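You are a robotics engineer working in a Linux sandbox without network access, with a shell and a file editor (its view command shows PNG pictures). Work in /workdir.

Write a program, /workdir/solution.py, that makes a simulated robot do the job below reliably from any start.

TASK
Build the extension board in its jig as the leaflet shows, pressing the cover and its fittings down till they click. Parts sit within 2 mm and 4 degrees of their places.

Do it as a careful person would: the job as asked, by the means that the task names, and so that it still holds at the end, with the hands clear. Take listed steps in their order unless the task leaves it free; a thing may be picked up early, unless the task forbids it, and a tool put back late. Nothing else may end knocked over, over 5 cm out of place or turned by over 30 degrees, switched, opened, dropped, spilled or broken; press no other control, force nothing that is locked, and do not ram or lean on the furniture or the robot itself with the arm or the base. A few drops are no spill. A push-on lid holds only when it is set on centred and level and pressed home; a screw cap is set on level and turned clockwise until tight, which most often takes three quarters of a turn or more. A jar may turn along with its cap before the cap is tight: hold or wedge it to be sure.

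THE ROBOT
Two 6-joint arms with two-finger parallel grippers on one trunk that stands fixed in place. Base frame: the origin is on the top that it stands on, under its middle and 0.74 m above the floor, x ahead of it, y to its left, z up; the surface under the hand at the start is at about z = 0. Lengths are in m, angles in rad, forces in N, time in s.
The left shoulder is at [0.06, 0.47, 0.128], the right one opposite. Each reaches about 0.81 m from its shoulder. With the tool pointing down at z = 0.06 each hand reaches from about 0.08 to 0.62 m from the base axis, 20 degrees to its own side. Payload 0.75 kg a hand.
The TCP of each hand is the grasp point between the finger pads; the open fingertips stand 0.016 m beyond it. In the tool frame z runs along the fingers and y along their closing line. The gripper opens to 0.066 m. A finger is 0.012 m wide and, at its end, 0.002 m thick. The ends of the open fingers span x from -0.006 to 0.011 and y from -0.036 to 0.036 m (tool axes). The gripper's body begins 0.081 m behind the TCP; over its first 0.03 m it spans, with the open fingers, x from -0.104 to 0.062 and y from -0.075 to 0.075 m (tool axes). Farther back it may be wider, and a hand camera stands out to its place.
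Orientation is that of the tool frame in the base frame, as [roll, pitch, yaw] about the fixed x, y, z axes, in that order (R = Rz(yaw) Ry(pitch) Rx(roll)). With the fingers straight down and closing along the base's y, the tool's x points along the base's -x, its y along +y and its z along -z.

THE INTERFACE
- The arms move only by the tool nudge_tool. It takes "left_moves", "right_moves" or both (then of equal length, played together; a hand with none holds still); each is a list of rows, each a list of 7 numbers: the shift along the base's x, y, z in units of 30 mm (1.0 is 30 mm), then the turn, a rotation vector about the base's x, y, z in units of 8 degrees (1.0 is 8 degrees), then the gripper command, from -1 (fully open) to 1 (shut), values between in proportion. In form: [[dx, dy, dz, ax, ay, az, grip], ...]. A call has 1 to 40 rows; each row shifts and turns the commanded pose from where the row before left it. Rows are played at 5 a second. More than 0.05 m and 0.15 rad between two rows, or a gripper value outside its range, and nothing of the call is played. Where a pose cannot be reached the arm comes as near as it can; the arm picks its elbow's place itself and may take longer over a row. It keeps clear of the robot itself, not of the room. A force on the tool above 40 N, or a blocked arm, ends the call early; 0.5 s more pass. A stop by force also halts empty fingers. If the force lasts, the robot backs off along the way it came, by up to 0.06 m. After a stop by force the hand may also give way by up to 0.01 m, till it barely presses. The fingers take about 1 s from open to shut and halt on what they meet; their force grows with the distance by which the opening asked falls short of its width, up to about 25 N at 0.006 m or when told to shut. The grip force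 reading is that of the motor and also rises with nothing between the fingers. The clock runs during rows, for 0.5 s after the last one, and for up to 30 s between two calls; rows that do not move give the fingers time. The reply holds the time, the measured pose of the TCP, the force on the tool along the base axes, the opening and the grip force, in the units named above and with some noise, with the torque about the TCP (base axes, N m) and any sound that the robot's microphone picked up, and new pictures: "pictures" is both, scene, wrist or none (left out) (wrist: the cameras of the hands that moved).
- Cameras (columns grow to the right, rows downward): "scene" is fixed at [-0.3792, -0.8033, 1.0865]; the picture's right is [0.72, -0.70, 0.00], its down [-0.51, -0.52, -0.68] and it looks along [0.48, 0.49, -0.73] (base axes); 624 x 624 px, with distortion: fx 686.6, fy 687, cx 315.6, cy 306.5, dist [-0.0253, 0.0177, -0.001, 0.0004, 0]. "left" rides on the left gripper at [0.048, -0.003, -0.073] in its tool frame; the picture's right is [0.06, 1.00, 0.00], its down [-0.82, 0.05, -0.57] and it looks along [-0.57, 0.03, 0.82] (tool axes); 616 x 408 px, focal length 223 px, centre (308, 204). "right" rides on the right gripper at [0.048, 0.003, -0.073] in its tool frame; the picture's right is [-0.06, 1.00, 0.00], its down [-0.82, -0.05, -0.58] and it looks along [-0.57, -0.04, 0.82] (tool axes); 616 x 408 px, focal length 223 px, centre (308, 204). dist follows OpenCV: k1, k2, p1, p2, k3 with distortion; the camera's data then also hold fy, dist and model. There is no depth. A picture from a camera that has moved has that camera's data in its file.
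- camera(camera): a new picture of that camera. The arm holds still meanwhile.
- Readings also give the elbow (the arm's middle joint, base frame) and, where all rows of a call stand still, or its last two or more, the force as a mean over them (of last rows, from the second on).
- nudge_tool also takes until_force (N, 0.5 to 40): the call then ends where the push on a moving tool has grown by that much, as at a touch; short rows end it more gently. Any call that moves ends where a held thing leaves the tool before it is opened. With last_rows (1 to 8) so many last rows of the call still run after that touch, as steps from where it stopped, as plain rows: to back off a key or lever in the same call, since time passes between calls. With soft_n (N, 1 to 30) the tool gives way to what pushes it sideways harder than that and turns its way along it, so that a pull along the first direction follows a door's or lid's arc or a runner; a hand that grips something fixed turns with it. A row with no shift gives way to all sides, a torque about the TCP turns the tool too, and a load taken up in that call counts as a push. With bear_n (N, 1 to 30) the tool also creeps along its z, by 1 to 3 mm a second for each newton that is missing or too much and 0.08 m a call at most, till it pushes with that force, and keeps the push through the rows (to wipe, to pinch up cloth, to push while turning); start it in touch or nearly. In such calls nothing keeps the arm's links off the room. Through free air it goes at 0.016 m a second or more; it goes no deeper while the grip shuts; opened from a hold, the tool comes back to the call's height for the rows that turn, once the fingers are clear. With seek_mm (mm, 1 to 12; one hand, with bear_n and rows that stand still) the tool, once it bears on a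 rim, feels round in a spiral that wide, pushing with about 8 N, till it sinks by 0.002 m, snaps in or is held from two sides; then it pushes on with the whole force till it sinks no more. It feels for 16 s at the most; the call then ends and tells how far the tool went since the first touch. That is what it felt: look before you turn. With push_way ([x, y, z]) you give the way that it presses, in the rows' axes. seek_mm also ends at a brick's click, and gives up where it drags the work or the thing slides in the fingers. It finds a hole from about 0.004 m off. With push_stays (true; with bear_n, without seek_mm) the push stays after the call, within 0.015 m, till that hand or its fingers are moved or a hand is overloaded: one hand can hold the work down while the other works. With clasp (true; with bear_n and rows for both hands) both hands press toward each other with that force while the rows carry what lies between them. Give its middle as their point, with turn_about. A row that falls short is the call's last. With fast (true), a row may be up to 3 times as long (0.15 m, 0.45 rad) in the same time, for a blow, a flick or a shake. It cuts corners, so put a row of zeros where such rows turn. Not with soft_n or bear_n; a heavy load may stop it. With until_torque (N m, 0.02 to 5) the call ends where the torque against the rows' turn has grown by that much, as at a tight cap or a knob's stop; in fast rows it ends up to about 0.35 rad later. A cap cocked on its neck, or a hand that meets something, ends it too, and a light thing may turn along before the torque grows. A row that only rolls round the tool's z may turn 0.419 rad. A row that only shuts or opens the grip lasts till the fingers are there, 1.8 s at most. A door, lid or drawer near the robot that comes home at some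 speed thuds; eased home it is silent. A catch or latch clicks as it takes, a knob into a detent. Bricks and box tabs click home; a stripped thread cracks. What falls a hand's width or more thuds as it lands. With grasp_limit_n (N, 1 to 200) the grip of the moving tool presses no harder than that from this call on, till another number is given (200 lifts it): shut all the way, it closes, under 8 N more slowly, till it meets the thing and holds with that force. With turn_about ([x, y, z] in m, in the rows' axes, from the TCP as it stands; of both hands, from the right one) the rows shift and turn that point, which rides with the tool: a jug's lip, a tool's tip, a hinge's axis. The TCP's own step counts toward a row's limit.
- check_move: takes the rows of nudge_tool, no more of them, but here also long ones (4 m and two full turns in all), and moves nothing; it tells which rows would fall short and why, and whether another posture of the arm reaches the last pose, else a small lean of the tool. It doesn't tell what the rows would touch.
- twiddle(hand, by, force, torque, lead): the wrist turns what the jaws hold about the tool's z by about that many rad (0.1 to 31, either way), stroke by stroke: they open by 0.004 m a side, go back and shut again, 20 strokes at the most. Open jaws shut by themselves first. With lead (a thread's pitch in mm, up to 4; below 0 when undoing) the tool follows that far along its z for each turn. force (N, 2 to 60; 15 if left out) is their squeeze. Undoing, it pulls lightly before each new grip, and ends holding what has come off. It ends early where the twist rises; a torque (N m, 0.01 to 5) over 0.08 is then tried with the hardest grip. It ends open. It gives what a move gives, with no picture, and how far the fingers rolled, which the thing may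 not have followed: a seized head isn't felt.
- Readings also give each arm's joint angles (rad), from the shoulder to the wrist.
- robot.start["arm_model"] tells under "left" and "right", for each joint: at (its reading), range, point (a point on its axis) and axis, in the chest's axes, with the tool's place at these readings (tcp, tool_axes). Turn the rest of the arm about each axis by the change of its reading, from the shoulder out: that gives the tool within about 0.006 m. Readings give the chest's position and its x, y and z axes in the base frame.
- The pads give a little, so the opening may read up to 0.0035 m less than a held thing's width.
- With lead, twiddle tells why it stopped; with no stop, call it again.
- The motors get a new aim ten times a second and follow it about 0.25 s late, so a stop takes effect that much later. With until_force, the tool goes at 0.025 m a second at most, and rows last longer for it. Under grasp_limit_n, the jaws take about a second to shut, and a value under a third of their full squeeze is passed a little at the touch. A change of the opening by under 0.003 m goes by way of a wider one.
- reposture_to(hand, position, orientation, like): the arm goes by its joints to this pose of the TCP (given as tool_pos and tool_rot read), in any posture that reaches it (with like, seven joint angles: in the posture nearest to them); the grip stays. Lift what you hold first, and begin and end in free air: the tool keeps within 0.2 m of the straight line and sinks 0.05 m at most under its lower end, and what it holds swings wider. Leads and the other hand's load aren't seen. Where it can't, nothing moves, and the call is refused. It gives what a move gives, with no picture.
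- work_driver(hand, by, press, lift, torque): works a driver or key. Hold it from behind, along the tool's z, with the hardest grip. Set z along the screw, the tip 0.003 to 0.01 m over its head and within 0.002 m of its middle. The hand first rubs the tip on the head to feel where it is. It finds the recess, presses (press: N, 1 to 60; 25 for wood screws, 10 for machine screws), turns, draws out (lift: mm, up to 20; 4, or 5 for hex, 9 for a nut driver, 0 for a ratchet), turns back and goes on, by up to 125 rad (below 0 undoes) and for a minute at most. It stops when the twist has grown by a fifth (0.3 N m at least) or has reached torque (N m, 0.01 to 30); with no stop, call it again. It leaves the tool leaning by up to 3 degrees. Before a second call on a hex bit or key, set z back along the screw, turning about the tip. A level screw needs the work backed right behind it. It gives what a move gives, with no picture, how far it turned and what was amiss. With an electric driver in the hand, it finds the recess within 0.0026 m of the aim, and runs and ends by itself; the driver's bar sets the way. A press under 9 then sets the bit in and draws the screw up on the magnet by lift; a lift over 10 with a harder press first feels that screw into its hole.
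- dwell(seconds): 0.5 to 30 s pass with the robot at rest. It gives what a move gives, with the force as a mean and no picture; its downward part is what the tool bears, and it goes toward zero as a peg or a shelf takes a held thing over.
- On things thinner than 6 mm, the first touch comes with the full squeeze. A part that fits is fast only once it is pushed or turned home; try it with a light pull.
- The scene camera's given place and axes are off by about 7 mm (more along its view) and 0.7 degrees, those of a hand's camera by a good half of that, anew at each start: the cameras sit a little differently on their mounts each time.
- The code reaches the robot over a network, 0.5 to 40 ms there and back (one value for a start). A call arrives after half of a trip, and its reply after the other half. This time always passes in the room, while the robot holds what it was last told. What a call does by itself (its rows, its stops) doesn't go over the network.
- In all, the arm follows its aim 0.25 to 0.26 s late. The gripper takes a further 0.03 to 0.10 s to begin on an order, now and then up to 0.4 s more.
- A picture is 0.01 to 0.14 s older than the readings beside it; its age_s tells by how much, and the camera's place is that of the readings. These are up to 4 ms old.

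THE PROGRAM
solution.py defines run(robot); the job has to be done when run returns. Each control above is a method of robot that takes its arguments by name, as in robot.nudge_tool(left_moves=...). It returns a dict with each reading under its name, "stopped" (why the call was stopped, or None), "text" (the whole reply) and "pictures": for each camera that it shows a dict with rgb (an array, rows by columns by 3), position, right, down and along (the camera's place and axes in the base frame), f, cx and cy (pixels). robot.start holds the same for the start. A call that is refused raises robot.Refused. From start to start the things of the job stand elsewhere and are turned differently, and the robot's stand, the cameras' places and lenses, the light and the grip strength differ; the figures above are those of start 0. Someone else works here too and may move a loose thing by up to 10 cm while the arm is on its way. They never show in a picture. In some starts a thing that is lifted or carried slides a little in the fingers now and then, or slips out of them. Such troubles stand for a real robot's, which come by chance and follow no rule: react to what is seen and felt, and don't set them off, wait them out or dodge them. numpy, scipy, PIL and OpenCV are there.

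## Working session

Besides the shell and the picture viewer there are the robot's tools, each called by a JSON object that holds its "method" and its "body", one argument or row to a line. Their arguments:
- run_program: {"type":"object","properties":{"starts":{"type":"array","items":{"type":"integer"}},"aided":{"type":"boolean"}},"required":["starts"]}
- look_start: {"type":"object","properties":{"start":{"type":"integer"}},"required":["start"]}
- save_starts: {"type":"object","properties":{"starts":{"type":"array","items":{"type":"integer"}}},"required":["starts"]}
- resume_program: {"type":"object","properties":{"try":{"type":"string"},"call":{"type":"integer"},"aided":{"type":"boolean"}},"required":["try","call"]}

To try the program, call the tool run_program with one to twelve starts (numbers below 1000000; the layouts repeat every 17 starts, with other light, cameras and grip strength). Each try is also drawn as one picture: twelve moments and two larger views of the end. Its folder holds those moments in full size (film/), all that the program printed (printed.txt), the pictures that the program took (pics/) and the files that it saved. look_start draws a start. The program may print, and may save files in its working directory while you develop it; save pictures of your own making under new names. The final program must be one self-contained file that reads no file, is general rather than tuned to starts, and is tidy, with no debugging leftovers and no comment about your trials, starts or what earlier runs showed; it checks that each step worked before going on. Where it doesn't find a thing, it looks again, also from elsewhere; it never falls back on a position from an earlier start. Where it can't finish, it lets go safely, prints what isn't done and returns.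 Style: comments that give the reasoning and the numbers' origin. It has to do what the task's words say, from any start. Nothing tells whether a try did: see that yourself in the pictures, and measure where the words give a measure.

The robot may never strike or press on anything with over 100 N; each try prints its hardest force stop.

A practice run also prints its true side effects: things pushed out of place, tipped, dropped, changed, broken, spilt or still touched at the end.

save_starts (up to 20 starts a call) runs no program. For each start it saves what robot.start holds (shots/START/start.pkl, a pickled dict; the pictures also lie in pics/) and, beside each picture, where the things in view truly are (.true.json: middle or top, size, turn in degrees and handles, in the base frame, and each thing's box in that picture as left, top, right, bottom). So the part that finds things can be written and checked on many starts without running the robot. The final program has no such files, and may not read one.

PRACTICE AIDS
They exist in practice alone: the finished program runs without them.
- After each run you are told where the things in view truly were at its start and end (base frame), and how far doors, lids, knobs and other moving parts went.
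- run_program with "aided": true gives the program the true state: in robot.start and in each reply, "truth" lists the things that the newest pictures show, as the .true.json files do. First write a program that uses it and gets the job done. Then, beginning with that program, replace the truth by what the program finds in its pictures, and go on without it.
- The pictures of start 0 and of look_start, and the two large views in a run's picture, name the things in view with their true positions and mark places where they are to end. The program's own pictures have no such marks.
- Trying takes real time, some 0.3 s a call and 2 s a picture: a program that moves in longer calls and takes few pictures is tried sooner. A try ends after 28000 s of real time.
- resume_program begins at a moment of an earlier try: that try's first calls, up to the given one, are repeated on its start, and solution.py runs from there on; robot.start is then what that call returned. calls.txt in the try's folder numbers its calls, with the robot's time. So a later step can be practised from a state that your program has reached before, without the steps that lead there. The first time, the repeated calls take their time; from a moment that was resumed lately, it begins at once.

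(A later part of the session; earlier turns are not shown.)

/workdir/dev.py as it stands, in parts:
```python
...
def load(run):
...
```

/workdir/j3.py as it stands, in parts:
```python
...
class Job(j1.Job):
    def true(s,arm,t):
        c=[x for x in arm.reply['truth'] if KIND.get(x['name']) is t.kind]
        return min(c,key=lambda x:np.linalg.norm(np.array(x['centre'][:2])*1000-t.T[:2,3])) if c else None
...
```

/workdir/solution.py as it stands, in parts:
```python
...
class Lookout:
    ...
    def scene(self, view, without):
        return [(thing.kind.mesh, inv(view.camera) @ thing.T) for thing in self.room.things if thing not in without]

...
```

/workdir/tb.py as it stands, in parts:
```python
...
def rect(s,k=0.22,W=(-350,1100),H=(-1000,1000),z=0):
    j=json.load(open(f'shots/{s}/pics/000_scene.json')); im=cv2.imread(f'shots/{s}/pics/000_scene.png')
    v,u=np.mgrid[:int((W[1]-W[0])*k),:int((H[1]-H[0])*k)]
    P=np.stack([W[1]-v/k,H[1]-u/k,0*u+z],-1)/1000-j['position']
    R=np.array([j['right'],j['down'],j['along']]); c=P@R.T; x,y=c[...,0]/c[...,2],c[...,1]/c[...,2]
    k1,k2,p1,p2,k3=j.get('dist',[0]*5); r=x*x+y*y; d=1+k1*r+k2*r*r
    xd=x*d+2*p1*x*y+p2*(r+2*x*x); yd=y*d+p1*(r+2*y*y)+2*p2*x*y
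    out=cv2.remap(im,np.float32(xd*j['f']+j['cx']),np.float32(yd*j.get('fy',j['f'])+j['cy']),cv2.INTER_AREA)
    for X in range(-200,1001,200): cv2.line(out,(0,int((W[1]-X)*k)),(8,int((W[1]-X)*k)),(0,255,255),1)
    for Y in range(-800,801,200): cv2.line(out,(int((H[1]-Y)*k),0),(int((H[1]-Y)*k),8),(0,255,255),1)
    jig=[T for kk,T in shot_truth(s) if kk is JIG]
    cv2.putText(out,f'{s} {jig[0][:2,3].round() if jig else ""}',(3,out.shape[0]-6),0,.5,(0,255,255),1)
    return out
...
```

View /tmp/a.png

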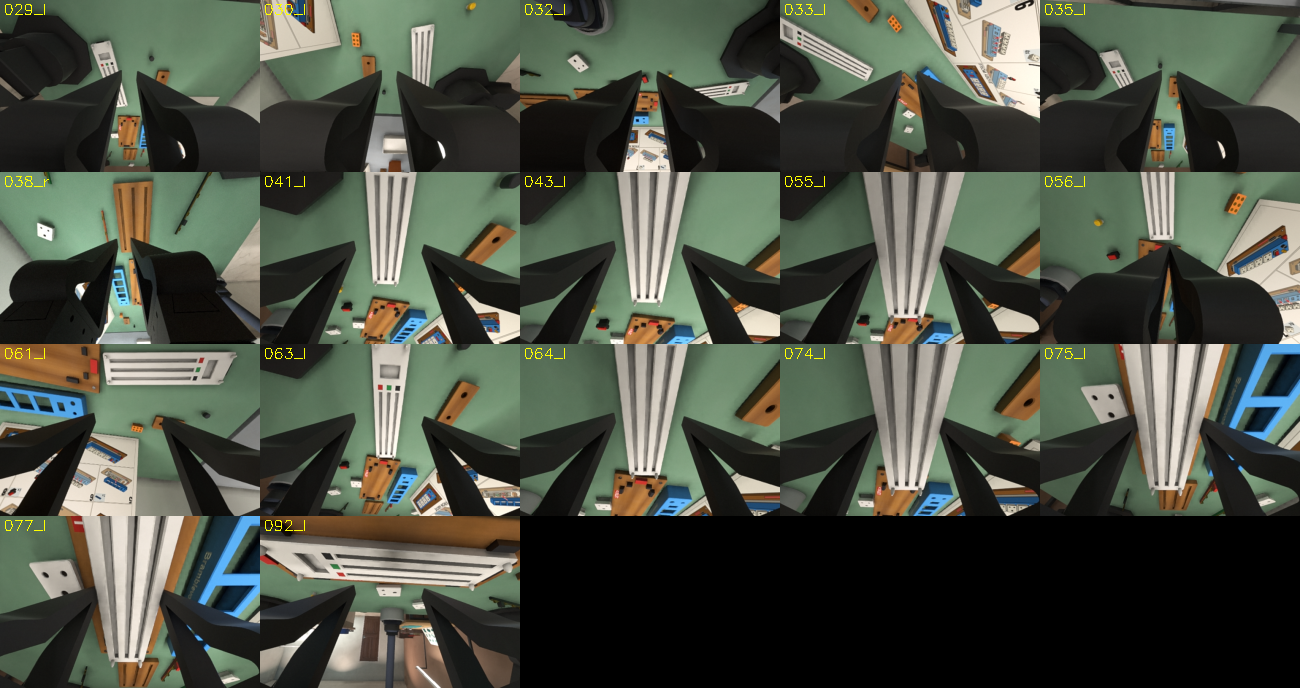

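```bash
cd /workdir && cat > checker.py <<'EOF'
def run(robot):
    seen = {}
    for cam in ("scene", "left", "right"):
        for t in robot.camera(camera=cam)["truth"]:
            seen[str(t.get("name")) + str(t.get("middle"))] = t
    for t in seen.values():
        if any(k in t["name"] for k in ("contact", "terminal", "cover", "shell")):
            print(t["name"], t.get("middle"), t.get("turn", t.get("turned")))
EOF
cp checker.py solution.py; python - <<'EOF'
import json,glob
f=sorted(glob.glob('shots/*/pics/*scene.true.json'))[0]
print(json.dumps(json.load(open(f)))[:600])
EOF
for d in runs/069_* runs/070_*; do echo $d $(wc -l < $d/calls.txt); done
```

```text
{"time_s": 0.0, "things": [{"name": "white lower shell", "centre": [0.281, 0.282, 0.011], "size": [0.265, 0.058, 0.022], "yaw": -90.0, "tilt": 0, "foot_top_z": [0.0, 0.022], "box": [144, 205, 230, 274]}, {"name": "red contact strip", "centre": [0.29, -0.361, 0.017], "size": [0.176, 0.008, 0.023], "yaw": -87.0, "tilt": 0, "foot_top_z": [0.005, 0.028], "box": [357, 368, 432, 420]}, {"name": "green contact strip", "centre": [0.323, -0.359, 0.017], "size": [0.176, 0.008, 0.023], "yaw": -87.0, "tilt": 0, "foot_top_z": [0.005, 0.028], "box": [390, 371, 442, 409]}, {"name": "black contact strip", "ce
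runs/069_start517 387
runs/069_start518 399
runs/069_start519 354
runs/069_start520 351
runs/069_start521 369
runs/070_start522 332
runs/070_start523 372
runs/070_start524 388
runs/070_start525 393
runs/070_start526 397
```

```bash
cd /workdir && cat > checker.py <<'EOF'
def run(robot):
    seen = {}
    for cam in ("scene", "left", "right"):
        truth = robot.camera(camera=cam)["truth"]
        for t in (truth["things"] if isinstance(truth, dict) else truth):
            seen[t["name"] + str(t["centre"])] = t
    for t in seen.values():
        if any(k in t["name"] for k in ("contact", "terminal", "cover", "shell")):
            print(t["name"], t["centre"], t["yaw"], t["tilt"])
EOF
cp checker.py solution.py
```

```text
(no output)
```

{"method": "resume_program", "body": {
  "try": "runs/069_start517",
  "call": 225,
  "aided": true
}}

```text
start 517: the program ran to its end; ended at 565 s after 3 calls; force stops 0; side effects: none; picture: runs/071_start517/film.png
truly, at the start (base frame, m): white lower shell middle [0.207, 0.357, 0.011], turned -86.0 degrees; red contact strip middle [0.23, -0.275, 0.017], turned -90.0 degrees; green contact strip middle [0.336, -0.507, 0.012], turned 171.0 degrees; black contact strip middle [0.115, -0.191, 0.012], turned -162.0 degrees; terminal block middle [0.093, 0.352, 0.01], turned -64.0 degrees; blue cover middle [0.303, 0.077, 0.014], turned -84.0 degrees; socket insert middle [0.528, -0.289, 0.01], turned 16.0 degrees; socket insert middle [0.056, -0.321, 0.01], turned -70.0 degrees; socket insert middle [0.32, -0.111, 0.01], turned 174.0 degrees; socket insert middle [0.268, -0.414, 0.01], turned -95.0 degrees; switch module middle [0.398, 0.431, 0.011], turned 64.0 degrees; fuse holder middle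 [0.372, 0.257, 0.011], turned 136.0 degrees; pilot lens middle [0.119, 0.173, 0.01], turned 45.0 degrees; leaflet middle [0.512, 0.025, 0.133], turned -88.0 degrees; strip stand middle [0.23, -0.275, 0.006], turned -90.0 degrees; small parts stand middle [0.305, 0.395, 0.007], turned -90.0 degrees
truly, at the end (base frame, m): white lower shell middle [0.2, 0.027, 0.021], turned -90.0 degrees; red contact strip middle [0.183, -0.004, 0.026], turned -90.0 degrees; green contact strip middle [0.199, -0.005, 0.026], turned -90.0 degrees; black contact strip middle [0.215, -0.005, 0.026], turned -90.0 degrees; blue cover middle [0.2, 0.025, 0.036], turned -90.0 degrees; socket insert middle [0.2, 0.064, 0.049], turned -90.0 degrees; socket insert middle [0.362, -0.299, 0.01], turned -163.0 degrees; socket insert middle [0.32, -0.111, 0.01], turned 174.0 degrees; socket insert middle [0.268, -0.414, 0.01], turned -95.0 degrees; switch module middle [0.398, 0.431, 0.011], turned 64.0 degrees; fuse holder middle [0.372, 0.257, 0.011], turned 136.0 degrees; pilot lens middle [0.119, 0.173, 0.01], turned 45.0 degrees; strip stand middle [0.23, -0.276, 0.006], turned -90.0 degrees; small parts stand middle [0.305, 0.395, 0.007], turned -90.0 degrees
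white lower shell [0.2, 0.027, 0.021] -90.0 0
red contact strip [0.183, -0.004, 0.026] -90.0 0
green contact strip [0.199, -0.005, 0.026] -90.0 0
black contact strip [0.215, -0.005, 0.026] -90.0 0
blue cover [0.2, 0.025, 0.036] -90.0 0
```

```bash
cd /workdir && cat runs/069_start517/pics/*_left.json | head -c 700; echo; for d in runs/069_* runs/070_*; do echo $d; ls $d/pics | grep png | sed 's/_left.png/L/;s/_right.png/R/;s/_scene.png/S/' | tr '\n' ' '; echo; done
```

```text
{"position": [0.3001, 0.0618, 0.2846], "right": [-0.0523, 0.9984, 0.0186], "down": [0.8239, 0.0326, 0.5658], "along": [0.5643, 0.0449, -0.8243], "f": 223.1, "cx": 308.0, "cy": 204.0, "age_s": 0.016}{"position": [0.3002, 0.0618, 0.2845], "right": [-0.0525, 0.9984, 0.0192], "down": [0.8234, 0.0323, 0.5664], "along": [0.565, 0.0455, -0.8238], "f": 223.1, "cx": 308.0, "cy": 204.0, "age_s": 0.023}{"position": [0.3002, 0.0619, 0.2844], "right": [-0.0525, 0.9984, 0.0195], "down": [0.8232, 0.0322, 0.5667], "along": [0.5653, 0.0459, -0.8236], "f": 223.1, "cx": 308.0, "cy": 204.0, "age_s": 0.036}{"position": [0.3002, 0.0619, 0.2844], "right": [-0.0526, 0.9984, 0.0199], "down": [0.823, 0.032, 0.567], "
runs/069_start517
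000L 000R 000S 001L 002L 003L 005L 007R 008R 009R 011R 016L 018L 021R 022R 024R 027L 029L 030L 034R 037L 038L 051L 052L 054L 067L 070R 071R 077R 078R 080R 093R 094R 096R 104R 105R 106R 120R 121R 123R 129R 130R 132R 142R 144L 146L 154L 155L 157L 170L 171L 172L 173L 174L 177L 178L 179L 187L 188L 189L 198L 208R 209R 218R 219R 232R 233R 234R 240R 243R 244R 256R 267R 268R 276R 277R 278R 289R 298R 299R 306R 307R 308R 317R 326R 327R 332R 333R 334R 342R 354L 355L 356L 362L 363L 364L 374L 375L 385L 386L 392L 393L 394L 404L 413L 414L 419L 420L 421L 429L 
runs/069_start518
000L 000R 000S 001L 002L 003L 005L 007R 008R 009R 011R 016L 017L 021R 022R 024R 026R 030L 031L 035L 036L 047L 048L 050L 064L 067R 069R 076R 079R 080R 096R 098R 099R 105R 106R 107R 121R 122R 124R 130R 131R 133R 153R 155L 157L 165L 166L 168L 177L 180L 181L 182L 183L 185L 186L 192L 194L 195L 203L 219R 220R 226R 227R 229R 244R 256R 257R 264R 265R 266R 282R 291R 292R 298R 299R 300R 311R 322R 323R 329R 330R 331R 343R 352L 353L 354L 363L 364L 365L 372L 373L 387L 388L 394L 395L 396L 412L 421L 422L 429L 430L 431L 442L 
runs/069_start519
000L 000R 000S 001L 002L 003L 005L 007R 008R 009R 011R 016R 019L 020L 024R 025R 027R 030L 032L 033L 035L 048L 049L 051L 063L 067R 068R 074R 076R 077R 087R 088R 090R 098R 099R 100R 114R 115R 116R 123R 124R 126R 138R 141L 142L 148L 149L 150L 159L 160L 161L 162L 163L 166R 167R 175R 176R 178R 186R 196R 197R 205R 206R 207R 217R 226R 228R 235R 238R 239R 249R 258R 259R 265R 266R 268R 275R 289R 290R 296R 297R 298R 305R 314L 315L 317L 323L 324L 325L 332L 333L 344L 345L 351L 354L 355L 367L 377L 378L 384L 385L 386L 393L 
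runs/069_start520
000L 000R 000S 001L 002L 003L 005L 007R 008R 009R 011R 016L 017L 020R 022R 023R 025R 029L 030L 032L 034L 044L 045L 047L 062L 065R 066R 073R 075R 076R 087R 088R 090R 097R 098R 099R 112R 113R 115R 120R 121R 123R 138R 141L 142L 149L 150L 151L 162L 164L 165L 166L 169L 170L 171L 180L 181L 182L 192L 203R 204R 209R 210R 211R 220R 233L 234L 241L 242L 243L 249L 258R 259R 268R 269R 270R 278R 286R 287R 294R 295R 296R 303R 312R 314L 315L 320L 321L 323L 335L 336L 347L 348L 354L 355L 356L 367L 377L 378L 384L 385L 386L 393L 
runs/069_start521
000L 000R 000S 001L 002L 003L 005L 007R 008R 009R 011R 016L 018L 021R 022R 024R 026R 030L 031L 033L 035L 038R 040R 041R 043R 046L 047L 060L 061L 063L 082L 085R 086R 093R 094R 096R 105R 108R 109R 115R 116R 117R 130R 133R 134R 141R 142R 143R 156R 158L 160L 165L 166L 167L 178L 179L 180L 182L 183L 184L 185L 192L 193L 194L 208L 210R 211R 218R 219R 220R 227R 235R 236R 242R 243R 244R 250R 259R 260R 269R 270R 271R 280R 290R 292R 293R 294R 302R 304R 305R 313R 323R 325L 326L 331L 332L 334L 344L 345L 358L 359L 365L 367L 368L 379L 389L 390L 398L 399L 400L 411L 
runs/070_start522
000L 000R 000S 001L 002L 003L 005L 007R 008R 009R 011R 016L 018L 021R 022R 024R 028L 029L 040L 041L 043L 062L 065R 066R 075R 076R 078R 094R 095R 096R 102R 103R 105R 116R 117R 119R 125R 126R 128R 139R 142L 143L 151L 152L 153L 166L 167L 168L 170L 171L 173R 174R 181R 182R 183R 191R 201R 202R 209R 211R 212R 220R 228R 229R 236R 237R 238R 247R 255R 256R 262R 263R 264R 272R 281R 282R 287R 288R 289R 300R 301R 303L 304L 312L 313L 314L 325L 326L 327L 334L 335L 336L 345L 355L 356L 362L 363L 364L 371L 
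runs/070_start523
000L 000R 000S 001L 002L 003L 005L 007R 008R 009R 011R 016L 017L 020R 022R 023R 025R 029L 030L 032L 033L 035L 039R 042L 043L 045L 046L 058L 060L 061L 077L 080R 081R 088R 089R 091R 102R 105R 106R 111R 113R 114R 125R 126R 128R 134R 135R 137R 145R 148L 149L 157L 158L 159L 170L 172L 173L 175L 176L 178L 179L 186L 188L 189L 194L 205R 206R 212R 213R 214R 226R 235R 236R 245R 246R 247R 255R 265R 266R 273R 274R 275R 284R 294R 295R 300R 301R 302R 316R 326L 327L 328L 336L 337L 338L 349L 350L 359L 360L 368L 369L 370L 378L 390L 391L 397L 398L 399L 413L 
runs/070_start524
000L 000R 000S 001L 002L 003L 005L 007R 008R 009R 011R 016L 017L 020R 022R 023R 025R 029L 030L 032L 033L 035L 038R 041L 043L 055L 056L 061L 063L 064L 074L 075L 077L 092L 095R 096R 102R 103R 104R 113R 115R 116R 122R 125R 126R 138R 139R 141R 147R 148R 150R 158R 161L 162L 168L 170L 171L 183L 184L 185L 186L 187L 188L 189L 197L 198L 199L 213L 226R 227R 233R 235R 236R 253R 262R 263R 272R 273R 274R 285R 293R 294R 299R 301R 302R 308R 318R 320R 325R 326R 327R 338R 346R 348L 349L 356L 357L 358L 368L 369L 380L 381L 388L 389L 390L 402L 410L 411L 418L 419L 420L 431L 
runs/070_start525
000L 000R 000S 001L 002L 003L 005L 007R 008R 009R 011R 016L 018L 019L 022R 024R 025R 027R 029R 032L 033L 035L 037L 040R 041R 044L 046L 055L 058L 059L 076L 079R 081R 088R 089R 090R 102R 103R 104R 112R 113R 115R 126R 127R 129R 136R 138R 139R 154R 157L 158L 165L 166L 167L 181L 182L 183L 185L 186L 188R 189R 197R 198R 199R 207R 217R 218R 224R 227R 228R 237R 250R 251R 258R 259R 260R 272R 284R 285R 292R 293R 294R 304R 315R 316R 322R 323R 325R 334R 345L 346L 347L 355L 356L 357L 368L 369L 381L 382L 393L 394L 395L 405L 416L 417L 422L 424L 425L 434L 
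runs/070_start526
000L 000R 000S 001L 002L 003L 005L 007R 008R 009R 011R 016L 017L 020R 022R 023R 026L 028L 029L 033R 034R 038L 039L 050L 051L 053L 072L 075R 076R 084R 086R 087R 102R 104R 105R 112R 113R 115R 132R 133R 135R 141R 142R 144R 158R 161L 162L 170L 172L 173L 183L 186L 187L 188L 190L 191L 192L 200L 201L 202L 213L 223R 224R 230R 232R 233R 247R 260R 261R 269R 271R 272R 283R 294R 295R 304R 305R 306R 317R 326R 327R 332R 333R 334R 346R 356L 357L 358L 365L 366L 367L 378L 379L 389L 390L 400L 401L 402L 409L 419L 420L 428L 429L 430L 437L 
```

{"method": "resume_program", "body": {
  "try": "runs/069_start517",
  "call": 157,
  "aided": true
}}

```text
start 517: the program ran to its end; ended at 419 s after 3 calls; force stops 0; side effects: eb cover is still touched; picture: runs/072_start517/film.png
truly, at the start (base frame, m): white lower shell middle [0.207, 0.357, 0.011], turned -86.0 degrees; red contact strip middle [0.23, -0.275, 0.017], turned -90.0 degrees; green contact strip middle [0.336, -0.507, 0.012], turned 171.0 degrees; black contact strip middle [0.115, -0.191, 0.012], turned -162.0 degrees; terminal block middle [0.093, 0.352, 0.01], turned -64.0 degrees; blue cover middle [0.303, 0.077, 0.014], turned -84.0 degrees; socket insert middle [0.528, -0.289, 0.01], turned 16.0 degrees; socket insert middle [0.056, -0.321, 0.01], turned -70.0 degrees; socket insert middle [0.32, -0.111, 0.01], turned 174.0 degrees; socket insert middle [0.268, -0.414, 0.01], turned -95.0 degrees; switch module middle [0.398, 0.431, 0.011], turned 64.0 degrees; fuse holder middle [0.372, 0.257, 0.011], turned 136.0 degrees; pilot lens middle [0.119, 0.173, 0.01], turned 45.0 degrees; leaflet middle [0.512, 0.025, 0.133], turned -88.0 degrees; strip stand middle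 [0.23, -0.275, 0.006], turned -90.0 degrees; small parts stand middle [0.305, 0.395, 0.007], turned -90.0 degrees
truly, at the end (base frame, m): white lower shell middle [0.199, 0.027, 0.021], turned -90.0 degrees; red contact strip middle [0.183, -0.004, 0.026], turned -90.0 degrees; green contact strip middle [0.199, -0.004, 0.026], turned -90.0 degrees; black contact strip middle [0.215, -0.004, 0.026], turned -90.0 degrees; blue cover middle [0.2, 0.026, 0.049], turned -90.0 degrees; socket insert middle [0.528, -0.289, 0.01], turned 16.0 degrees; socket insert middle [0.056, -0.321, 0.01], turned -70.0 degrees; socket insert middle [0.32, -0.111, 0.01], turned 174.0 degrees; socket insert middle [0.268, -0.414, 0.01], turned -95.0 degrees; switch module middle [0.398, 0.431, 0.011], turned 64.0 degrees; fuse holder middle [0.372, 0.257, 0.011], turned 136.0 degrees; pilot lens middle [0.119, 0.173, 0.01], turned 45.0 degrees; strip stand middle [0.23, -0.276, 0.006], turned -90.0 degrees; leaflet middle [0.512, 0.025, 0.133], turned -88.0 degrees; small parts stand middle [0.305, 0.395, 0.007], turned -90.0 degrees
white lower shell [0.199, 0.027, 0.021] -90.0 0
red contact strip [0.183, -0.004, 0.026] -90.0 0
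green contact strip [0.199, -0.004, 0.026] -90.0 0
black contact strip [0.215, -0.004, 0.026] -90.0 0
blue cover [0.2, 0.026, 0.05] -90.0 0
blue cover [0.2, 0.026, 0.049] -90.0 0
```

{"method": "resume_program", "body": {
  "try": "runs/069_start518",
  "call": 164,
  "aided": true
}}

```text
start 518: the program ran to its end; ended at 439 s after 3 calls; force stops 0; side effects: none; picture: runs/073_start518/film.png
truly, at the start (base frame, m): white lower shell middle [0.306, 0.23, 0.011], turned 179.0 degrees; red contact strip middle [0.48, -0.431, 0.012], turned 91.0 degrees; green contact strip middle [0.404, -0.262, 0.017], turned -107.0 degrees; black contact strip middle [0.341, -0.243, 0.017], turned -107.0 degrees; terminal block middle [0.217, 0.093, 0.01], turned 30.0 degrees; blue cover middle [0.431, 0.009, 0.014], turned -77.0 degrees; socket insert middle [0.211, -0.203, 0.01], turned -65.0 degrees; socket insert middle [0.519, -0.273, 0.01], turned 114.0 degrees; socket insert middle [0.557, -0.367, 0.01], turned 20.0 degrees; socket insert middle [0.385, -0.408, 0.01], turned 90.0 degrees; switch module middle [0.262, 0.309, 0.011], turned -108.0 degrees; fuse holder middle [0.346, 0.433, 0.011], turned 167.0 degrees; pilot lens middle [0.539, 0.363, 0.01], turned -148.0 degrees; strip stand middle [0.373, -0.252, 0.006], turned -107.0 degrees; leaflet middle [0.622, 0.022, 0.133], turned -90.0 degrees; small parts stand middle [0.405, 0.395, 0.007], turned -90.0 degrees
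truly, at the end (base frame, m): white lower shell middle [0.3, 0.027, 0.021], turned -90.0 degrees; red contact strip middle [0.284, -0.005, 0.026], turned -90.0 degrees; green contact strip middle [0.3, -0.005, 0.026], turned -90.0 degrees; black contact strip middle [0.316, -0.005, 0.026], turned -90.0 degrees; blue cover middle [0.301, 0.025, 0.037], turned -90.0 degrees; socket insert middle [0.211, -0.203, 0.01], turned -65.0 degrees; socket insert middle [0.519, -0.273, 0.01], turned 114.0 degrees; socket insert middle [0.557, -0.367, 0.01], turned 20.0 degrees; socket insert middle [0.385, -0.408, 0.01], turned 90.0 degrees; fuse holder middle [0.346, 0.433, 0.011], turned 167.0 degrees; pilot lens middle [0.539, 0.363, 0.01], turned -148.0 degrees; strip stand middle [0.371, -0.252, 0.006], turned -107.0 degrees; leaflet middle [0.622, 0.022, 0.133], turned -90.0 degrees; small parts stand middle [0.405, 0.395, 0.007], turned -90.0 degrees
white lower shell [0.3, 0.027, 0.021] -90.0 0
green contact strip [0.3, -0.005, 0.026] -90.0 0
black contact strip [0.316, -0.005, 0.026] -90.0 0
terminal block [0.301, 0.117, 0.024] -89.0 0
blue cover [0.301, 0.025, 0.037] -90.0 0
red contact strip [0.284, -0.005, 0.026] -90.0 0
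```

{"method": "resume_program", "body": {
  "try": "runs/069_start519",
  "call": 146,
  "aided": true
}}

```text
start 519: the program ran to its end; ended at 391 s after 3 calls; force stops 0; side effects: eb cover is still touched; picture: runs/074_start519/film.png
truly, at the start (base frame, m): white lower shell middle [0.222, 0.357, 0.011], turned 83.0 degrees; red contact strip middle [0.454, -0.388, 0.012], turned -66.0 degrees; green contact strip middle [0.044, -0.313, 0.012], turned -110.0 degrees; black contact strip middle [0.2, -0.279, 0.017], turned -89.0 degrees; terminal block middle [0.112, 0.066, 0.01], turned -21.0 degrees; blue cover middle [0.325, 0.022, 0.014], turned 93.0 degrees; socket insert middle [0.104, -0.024, 0.01], turned 165.0 degrees; socket insert middle [0.42, -0.245, 0.01], turned 159.0 degrees; socket insert middle [0.364, -0.378, 0.01], turned 78.0 degrees; socket insert middle [0.207, -0.445, 0.01], turned 154.0 degrees; switch module middle [0.352, 0.284, 0.011], turned 169.0 degrees; fuse holder middle [0.313, 0.184, 0.011], turned -114.0 degrees; pilot lens middle [0.425, 0.266, 0.01], turned -70.0 degrees; leaflet middle [0.499, 0.025, 0.133], turned -90.0 degrees; strip stand middle [0.233, -0.278, 0.006], turned -89.0 degrees; small parts stand middle [0.305, 0.395, 0.007], turned -90.0 degrees
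truly, at the end (base frame, m): white lower shell middle [0.201, 0.026, 0.021], turned -90.0 degrees; red contact strip middle [0.184, -0.006, 0.026], turned -90.0 degrees; green contact strip middle [0.201, -0.005, 0.026], turned -90.0 degrees; black contact strip middle [0.216, -0.006, 0.026], turned -90.0 degrees; terminal block middle [0.201, 0.117, 0.024], turned -90.0 degrees; blue cover middle [0.2, 0.024, 0.04], turned -90.0 degrees; socket insert middle [0.104, -0.024, 0.01], turned 165.0 degrees; socket insert middle [0.364, -0.378, 0.01], turned 78.0 degrees; socket insert middle [0.207, -0.445, 0.01], turned 154.0 degrees; switch module middle [0.352, 0.284, 0.011], turned 169.0 degrees; fuse holder middle [0.313, 0.184, 0.011], turned -114.0 degrees; small parts stand middle [0.305, 0.395, 0.007], turned -90.0 degrees; leaflet middle [0.499, 0.025, 0.133], turned -90.0 degrees; strip stand middle [0.232, -0.278, 0.006], turned -89.0 degrees
white lower shell [0.201, 0.026, 0.021] -90.0 0
red contact strip [0.184, -0.006, 0.026] -90.0 0
black contact strip [0.216, -0.006, 0.026] -90.0 0
blue cover [0.2, 0.024, 0.04] -90.0 1
green contact strip [0.201, -0.005, 0.026] -90.0 0
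terminal block [0.201, 0.117, 0.024] -90.0 0
```

{"method": "resume_program", "body": {
  "try": "runs/069_start517",
  "call": 143,
  "aided": true
}}

```text
start 517: the program ran to its end; ended at 386 s after 3 calls; force stops 0; side effects: none; picture: runs/075_start517/film.png
truly, at the start (base frame, m): white lower shell middle [0.207, 0.357, 0.011], turned -86.0 degrees; red contact strip middle [0.23, -0.275, 0.017], turned -90.0 degrees; green contact strip middle [0.336, -0.507, 0.012], turned 171.0 degrees; black contact strip middle [0.115, -0.191, 0.012], turned -162.0 degrees; terminal block middle [0.093, 0.352, 0.01], turned -64.0 degrees; blue cover middle [0.303, 0.077, 0.014], turned -84.0 degrees; socket insert middle [0.528, -0.289, 0.01], turned 16.0 degrees; socket insert middle [0.056, -0.321, 0.01], turned -70.0 degrees; socket insert middle [0.32, -0.111, 0.01], turned 174.0 degrees; socket insert middle [0.268, -0.414, 0.01], turned -95.0 degrees; switch module middle [0.398, 0.431, 0.011], turned 64.0 degrees; fuse holder middle [0.372, 0.257, 0.011], turned 136.0 degrees; pilot lens middle [0.119, 0.173, 0.01], turned 45.0 degrees; leaflet middle [0.512, 0.025, 0.133], turned -88.0 degrees; strip stand middle [0.23, -0.275, 0.006], turned -90.0 degrees; small parts stand middle [0.305, 0.395, 0.007], turned -90.0 degrees
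truly, at the end (base frame, m): white lower shell middle [0.199, 0.027, 0.021], turned -90.0 degrees; red contact strip middle [0.183, -0.004, 0.026], turned -90.0 degrees; green contact strip middle [0.199, -0.004, 0.026], turned -90.0 degrees; black contact strip middle [0.215, -0.004, 0.026], turned -90.0 degrees; terminal block middle [0.2, 0.118, 0.024], turned -90.0 degrees; blue cover middle [0.303, 0.077, 0.014], turned -84.0 degrees; socket insert middle [0.528, -0.289, 0.01], turned 16.0 degrees; socket insert middle [0.056, -0.321, 0.01], turned -70.0 degrees; socket insert middle [0.32, -0.111, 0.01], turned 174.0 degrees; socket insert middle [0.268, -0.414, 0.01], turned -95.0 degrees; switch module middle [0.398, 0.431, 0.011], turned 64.0 degrees; pilot lens middle [0.119, 0.173, 0.01], turned 45.0 degrees; leaflet middle [0.512, 0.025, 0.133], turned -88.0 degrees; strip stand middle [0.23, -0.276, 0.006], turned -90.0 degrees; small parts stand middle [0.305, 0.395, 0.007], turned -90.0 degrees
white lower shell [0.199, 0.027, 0.021] -90.0 0
red contact strip [0.183, -0.004, 0.026] -90.0 0
green contact strip [0.199, -0.004, 0.026] -90.0 0
black contact strip [0.215, -0.004, 0.026] -90.0 0
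terminal block [0.2, 0.118, 0.024] -90.0 0
blue cover [0.303, 0.077, 0.014] -84.0 0
```

{"method": "resume_program", "body": {
  "try": "runs/069_start520",
  "call": 137,
  "aided": true
}}

```text
start 520: the program ran to its end; ended at 375 s after 3 calls; force stops 0; side effects: none; picture: runs/076_start520/film.png
truly, at the start (base frame, m): white lower shell middle [0.29, 0.367, 0.011], turned -66.0 degrees; red contact strip middle [0.336, -0.256, 0.017], turned -86.0 degrees; green contact strip middle [0.62, -0.306, 0.012], turned 35.0 degrees; black contact strip middle [0.303, -0.258, 0.017], turned -86.0 degrees; terminal block middle [0.426, 0.292, 0.01], turned 8.0 degrees; blue cover middle [0.398, 0.006, 0.014], turned -93.0 degrees; socket insert middle [0.112, -0.317, 0.01], turned 99.0 degrees; socket insert middle [0.111, -0.073, 0.01], turned 115.0 degrees; socket insert middle [0.445, -0.359, 0.01], turned -94.0 degrees; socket insert middle [0.359, -0.436, 0.01], turned 163.0 degrees; switch module middle [0.389, 0.172, 0.011], turned -150.0 degrees; fuse holder middle [0.471, 0.306, 0.011], turned 42.0 degrees; pilot lens middle [0.561, 0.452, 0.01], turned -117.0 degrees; strip stand middle [0.336, -0.256, 0.006], turned -86.0 degrees; leaflet middle [0.61, 0.077, 0.133], turned -88.0 degrees; small parts stand middle [0.405, 0.395, 0.007], turned -90.0 degrees
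truly, at the end (base frame, m): white lower shell middle [0.3, 0.027, 0.021], turned -90.0 degrees; red contact strip middle [0.284, -0.004, 0.026], turned -90.0 degrees; green contact strip middle [0.3, -0.005, 0.026], turned 90.0 degrees; black contact strip middle [0.317, -0.004, 0.026], turned -90.0 degrees; blue cover middle [0.398, 0.006, 0.014], turned -93.0 degrees; socket insert middle [0.112, -0.317, 0.01], turned 99.0 degrees; socket insert middle [0.111, -0.073, 0.01], turned 115.0 degrees; socket insert middle [0.445, -0.359, 0.01], turned -94.0 degrees; socket insert middle [0.359, -0.436, 0.01], turned 163.0 degrees; switch module middle [0.389, 0.172, 0.011], turned -150.0 degrees; fuse holder middle [0.471, 0.306, 0.011], turned 42.0 degrees; pilot lens middle [0.561, 0.452, 0.01], turned -117.0 degrees; leaflet middle [0.61, 0.077, 0.133], turned -88.0 degrees; strip stand middle [0.335, -0.256, 0.006], turned -86.0 degrees; small parts stand middle [0.405, 0.395, 0.007], turned -90.0 degrees
white lower shell [0.3, 0.027, 0.021] -90.0 0
red contact strip [0.284, -0.004, 0.026] -90.0 0
green contact strip [0.3, -0.005, 0.026] 90.0 0
black contact strip [0.317, -0.004, 0.026] -90.0 0
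terminal block [0.3, 0.117, 0.024] -89.0 0
blue cover [0.398, 0.006, 0.014] -93.0 0
```

{"method": "resume_program", "body": {
  "try": "runs/069_start521",
  "call": 150,
  "aided": true
}}

```text
start 521: the program ran to its end; ended at 429 s after 3 calls; force stops 0; side effects: none; picture: runs/077_start521/film.png
truly, at the start (base frame, m): white lower shell middle [0.191, 0.308, 0.011], turned 78.0 degrees; red contact strip middle [0.118, -0.22, 0.012], turned -116.0 degrees; green contact strip middle [0.473, -0.145, 0.012], turned -86.0 degrees; black contact strip middle [0.43, -0.346, 0.012], turned 110.0 degrees; terminal block middle [0.383, 0.266, 0.01], turned 173.0 degrees; blue cover middle [0.405, 0.053, 0.014], turned -92.0 degrees; socket insert middle [0.208, -0.005, 0.01], turned -99.0 degrees; socket insert middle [0.207, -0.2, 0.01], turned 84.0 degrees; socket insert middle [0.327, -0.511, 0.01], turned 96.0 degrees; socket insert middle [0.524, -0.363, 0.01], turned -90.0 degrees; switch module middle [0.137, 0.038, 0.011], turned 108.0 degrees; fuse holder middle [0.397, 0.468, 0.011], turned 28.0 degrees; pilot lens middle [0.48, 0.124, 0.01], turned 8.0 degrees; strip stand middle [0.33, -0.325, 0.006], turned -90.0 degrees; leaflet middle [0.614, -0.067, 0.133], turned -88.0 degrees; small parts stand middle [0.405, 0.345, 0.007], turned -90.0 degrees
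truly, at the end (base frame, m): white lower shell middle [0.3, -0.023, 0.021], turned -90.0 degrees; red contact strip middle [0.284, -0.054, 0.026], turned -91.0 degrees; green contact strip middle [0.3, -0.055, 0.026], turned 89.0 degrees; black contact strip middle [0.316, -0.055, 0.026], turned -91.0 degrees; terminal block middle [0.301, 0.067, 0.024], turned 90.0 degrees; blue cover middle [0.405, 0.053, 0.014], turned -92.0 degrees; socket insert middle [0.208, -0.005, 0.01], turned -99.0 degrees; socket insert middle [0.207, -0.2, 0.01], turned 84.0 degrees; socket insert middle [0.327, -0.511, 0.01], turned 96.0 degrees; socket insert middle [0.524, -0.363, 0.01], turned -90.0 degrees; switch module middle [0.137, 0.038, 0.011], turned 108.0 degrees; fuse holder middle [0.397, 0.468, 0.011], turned 28.0 degrees; pilot lens middle [0.48, 0.124, 0.01], turned 8.0 degrees; leaflet middle [0.614, -0.067, 0.133], turned -88.0 degrees; strip stand middle [0.33, -0.325, 0.006], turned -90.0 degrees; small parts stand middle [0.405, 0.345, 0.007], turned -90.0 degrees
white lower shell [0.3, -0.023, 0.021] -90.0 0
red contact strip [0.284, -0.054, 0.026] -91.0 0
green contact strip [0.3, -0.055, 0.026] 89.0 0
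black contact strip [0.316, -0.055, 0.026] -91.0 0
terminal block [0.301, 0.067, 0.024] 90.0 0
blue cover [0.405, 0.053, 0.014] -92.0 0
```

{"method": "resume_program", "body": {
  "try": "runs/070_start522",
  "call": 140,
  "aided": true
}}

```text
start 522: the program ran to its end; ended at 370 s after 3 calls; force stops 0; side effects: none; picture: runs/078_start522/film.png
truly, at the start (base frame, m): white lower shell middle [0.185, 0.228, 0.011], turned 122.0 degrees; red contact strip middle [0.609, -0.439, 0.012], turned -72.0 degrees; green contact strip middle [0.363, -0.375, 0.017], turned -90.0 degrees; black contact strip middle [0.132, -0.231, 0.012], turned 21.0 degrees; terminal block middle [0.374, 0.387, 0.01], turned -129.0 degrees; blue cover middle [0.396, -0.058, 0.014], turned -85.0 degrees; socket insert middle [0.426, -0.277, 0.01], turned -109.0 degrees; socket insert middle [0.487, -0.374, 0.01], turned -105.0 degrees; socket insert middle [0.5, -0.502, 0.01], turned -115.0 degrees; socket insert middle [0.31, -0.535, 0.01], turned 19.0 degrees; switch module middle [0.472, 0.144, 0.011], turned -135.0 degrees; fuse holder middle [0.417, 0.102, 0.011], turned -105.0 degrees; pilot lens middle [0.374, 0.155, 0.01], turned 171.0 degrees; strip stand middle [0.33, -0.375, 0.006], turned -90.0 degrees; leaflet middle [0.614, -0.08, 0.133], turned -88.0 degrees; small parts stand middle [0.405, 0.295, 0.007], turned -90.0 degrees
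truly, at the end (base frame, m): white lower shell middle [0.301, -0.073, 0.021], turned -90.0 degrees; red contact strip middle [0.285, -0.104, 0.026], turned -90.0 degrees; green contact strip middle [0.301, -0.104, 0.026], turned -90.0 degrees; black contact strip middle [0.317, -0.105, 0.026], turned -90.0 degrees; terminal block middle [0.301, 0.018, 0.024], turned 90.0 degrees; blue cover middle [0.396, -0.058, 0.014], turned -85.0 degrees; socket insert middle [0.426, -0.277, 0.01], turned -109.0 degrees; socket insert middle [0.487, -0.374, 0.01], turned -105.0 degrees; socket insert middle [0.5, -0.502, 0.01], turned -115.0 degrees; socket insert middle [0.31, -0.535, 0.01], turned 19.0 degrees; switch module middle [0.472, 0.144, 0.011], turned -135.0 degrees; fuse holder middle [0.417, 0.102, 0.011], turned -105.0 degrees; pilot lens middle [0.374, 0.155, 0.01], turned 171.0 degrees; leaflet middle [0.614, -0.08, 0.133], turned -88.0 degrees; small parts stand middle [0.405, 0.295, 0.007], turned -90.0 degrees; strip stand middle [0.33, -0.375, 0.006], turned -90.0 degrees
white lower shell [0.301, -0.073, 0.021] -90.0 0
red contact strip [0.285, -0.104, 0.026] -90.0 0
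green contact strip [0.301, -0.104, 0.026] -90.0 0
black contact strip [0.317, -0.105, 0.026] -90.0 0
terminal block [0.301, 0.018, 0.024] 90.0 0
blue cover [0.396, -0.058, 0.014] -85.0 0
```

```bash
cd /workdir && cp old/final_068.py solution.py && grep -n -i "symm\|either way\|end for end\|half turn\|half a turn" solution.py | cut -c1-220; ls; ls start0 start0/pics
```

```text
349:        self.symmetries = [flat(0, 0, 0, 2 * np.pi * k / turns) for k in range(turns)]
1516:            # Copies turned end for end about the topmost probes keep a tab in place.
2065:            seats = [self.lookout.board @ place @ turn for turn in kind.symmetries]
2068:        for rests, turns in ((rests_of(kind)[:1], kind.symmetries[:1]), (sides, kind.symmetries)):
2178:        thing.rest, turn = max(itertools.product(rests_of(thing.kind), thing.kind.symmetries),
__pycache__
b1.py
b2.py
b3.py
b4.py
build.py
bundle.py
c1.py
checker.py
cl.py
closeset.pkl
cm2.pkl
cm3.pkl
crop.py
cs.py
d1.py
d2.py
d3.py
d4.py
d5.py
data.py
dev.py
e1.py
e28.py
e29.py
e30.py
e31.py
e32.py
e33.py
e34.py
e35.py
e36.py
e40.py
e41.py
e42.py
ed.py
endt.py
ev.sh
f1.py
f2.py
fin.py
fingerset.pkl
fr0.pkl
fr1.pkl
g1.py
g2.py
g3.py
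g4.py
hr.py
hr2.py
hs.py
hs2.py
hts.py
inject.off
inject.some
j1.py
j2.py
j3.py
k1.py
k2.py
k3.py
k4.py
kin0.py
l1.py
lay.py
lf1.py
lf2.py
lg.py
lifts.py
m1.py
m2.py
m3.py
mkset.py
mont.py
o0
o0.old
o1
o1.old
old
p1.py
pics
pm.py
q1.py
q2.py
q3.py
q4.py
qs.py
r_gl.py
r_small.py
r_strip.py
refine.py
restcases.pkl
rock.py
rock2.py
rp.py
rr0.pkl
rr1.pkl
rs.py
rs0.pkl
rs1.pkl
runs
rv.py
rw.py
s1.py
sg.py
sg2.py
sheet2.py
shots
side.py
sideset.pkl
sl.py
sn.py
solution.py
src
st1.py
start0
sw.pkl
sw2.py
sw3.py
sw4.py
sw5.py
sw6.py
t1.py
t2.py
t3.py
tb.py
tb2.py
tb3.py
tl.py
v
vis.py
w1.py
w2.py
x1.py
x10.py
x11.py
x12.py
x13.py
x2.py
x3.py
x4.py
x5.py
x5r.py
x6.py
x6r.py
x7.py
x8.py
x9.py
y1.py
y2.py
y3.py
z1.py
z10.py
z11.py
z12.py
z13.py
z14.py
z15.py
z16.py
z17.py
z18.py
z19.py
z2.py
z20.py
z21.py
z22.py
z23.py
z24.py
z25.py
z26.py
z27.py
z28.py
z29.py
z3.py
z30.py
z31.py
z32.py
z33.py
z34.py
z4.py
z5.py
z6.py
z7.py
z8.py
z9.py
zz1.py
zz2.py
zz3.py
zz4.py
zz5.py
zz6.py
zz7.py
start0:
pics

start0/pics:
000_left.json
000_left.png
000_right.json
000_right.png
000_scene.json
000_scene.png
```

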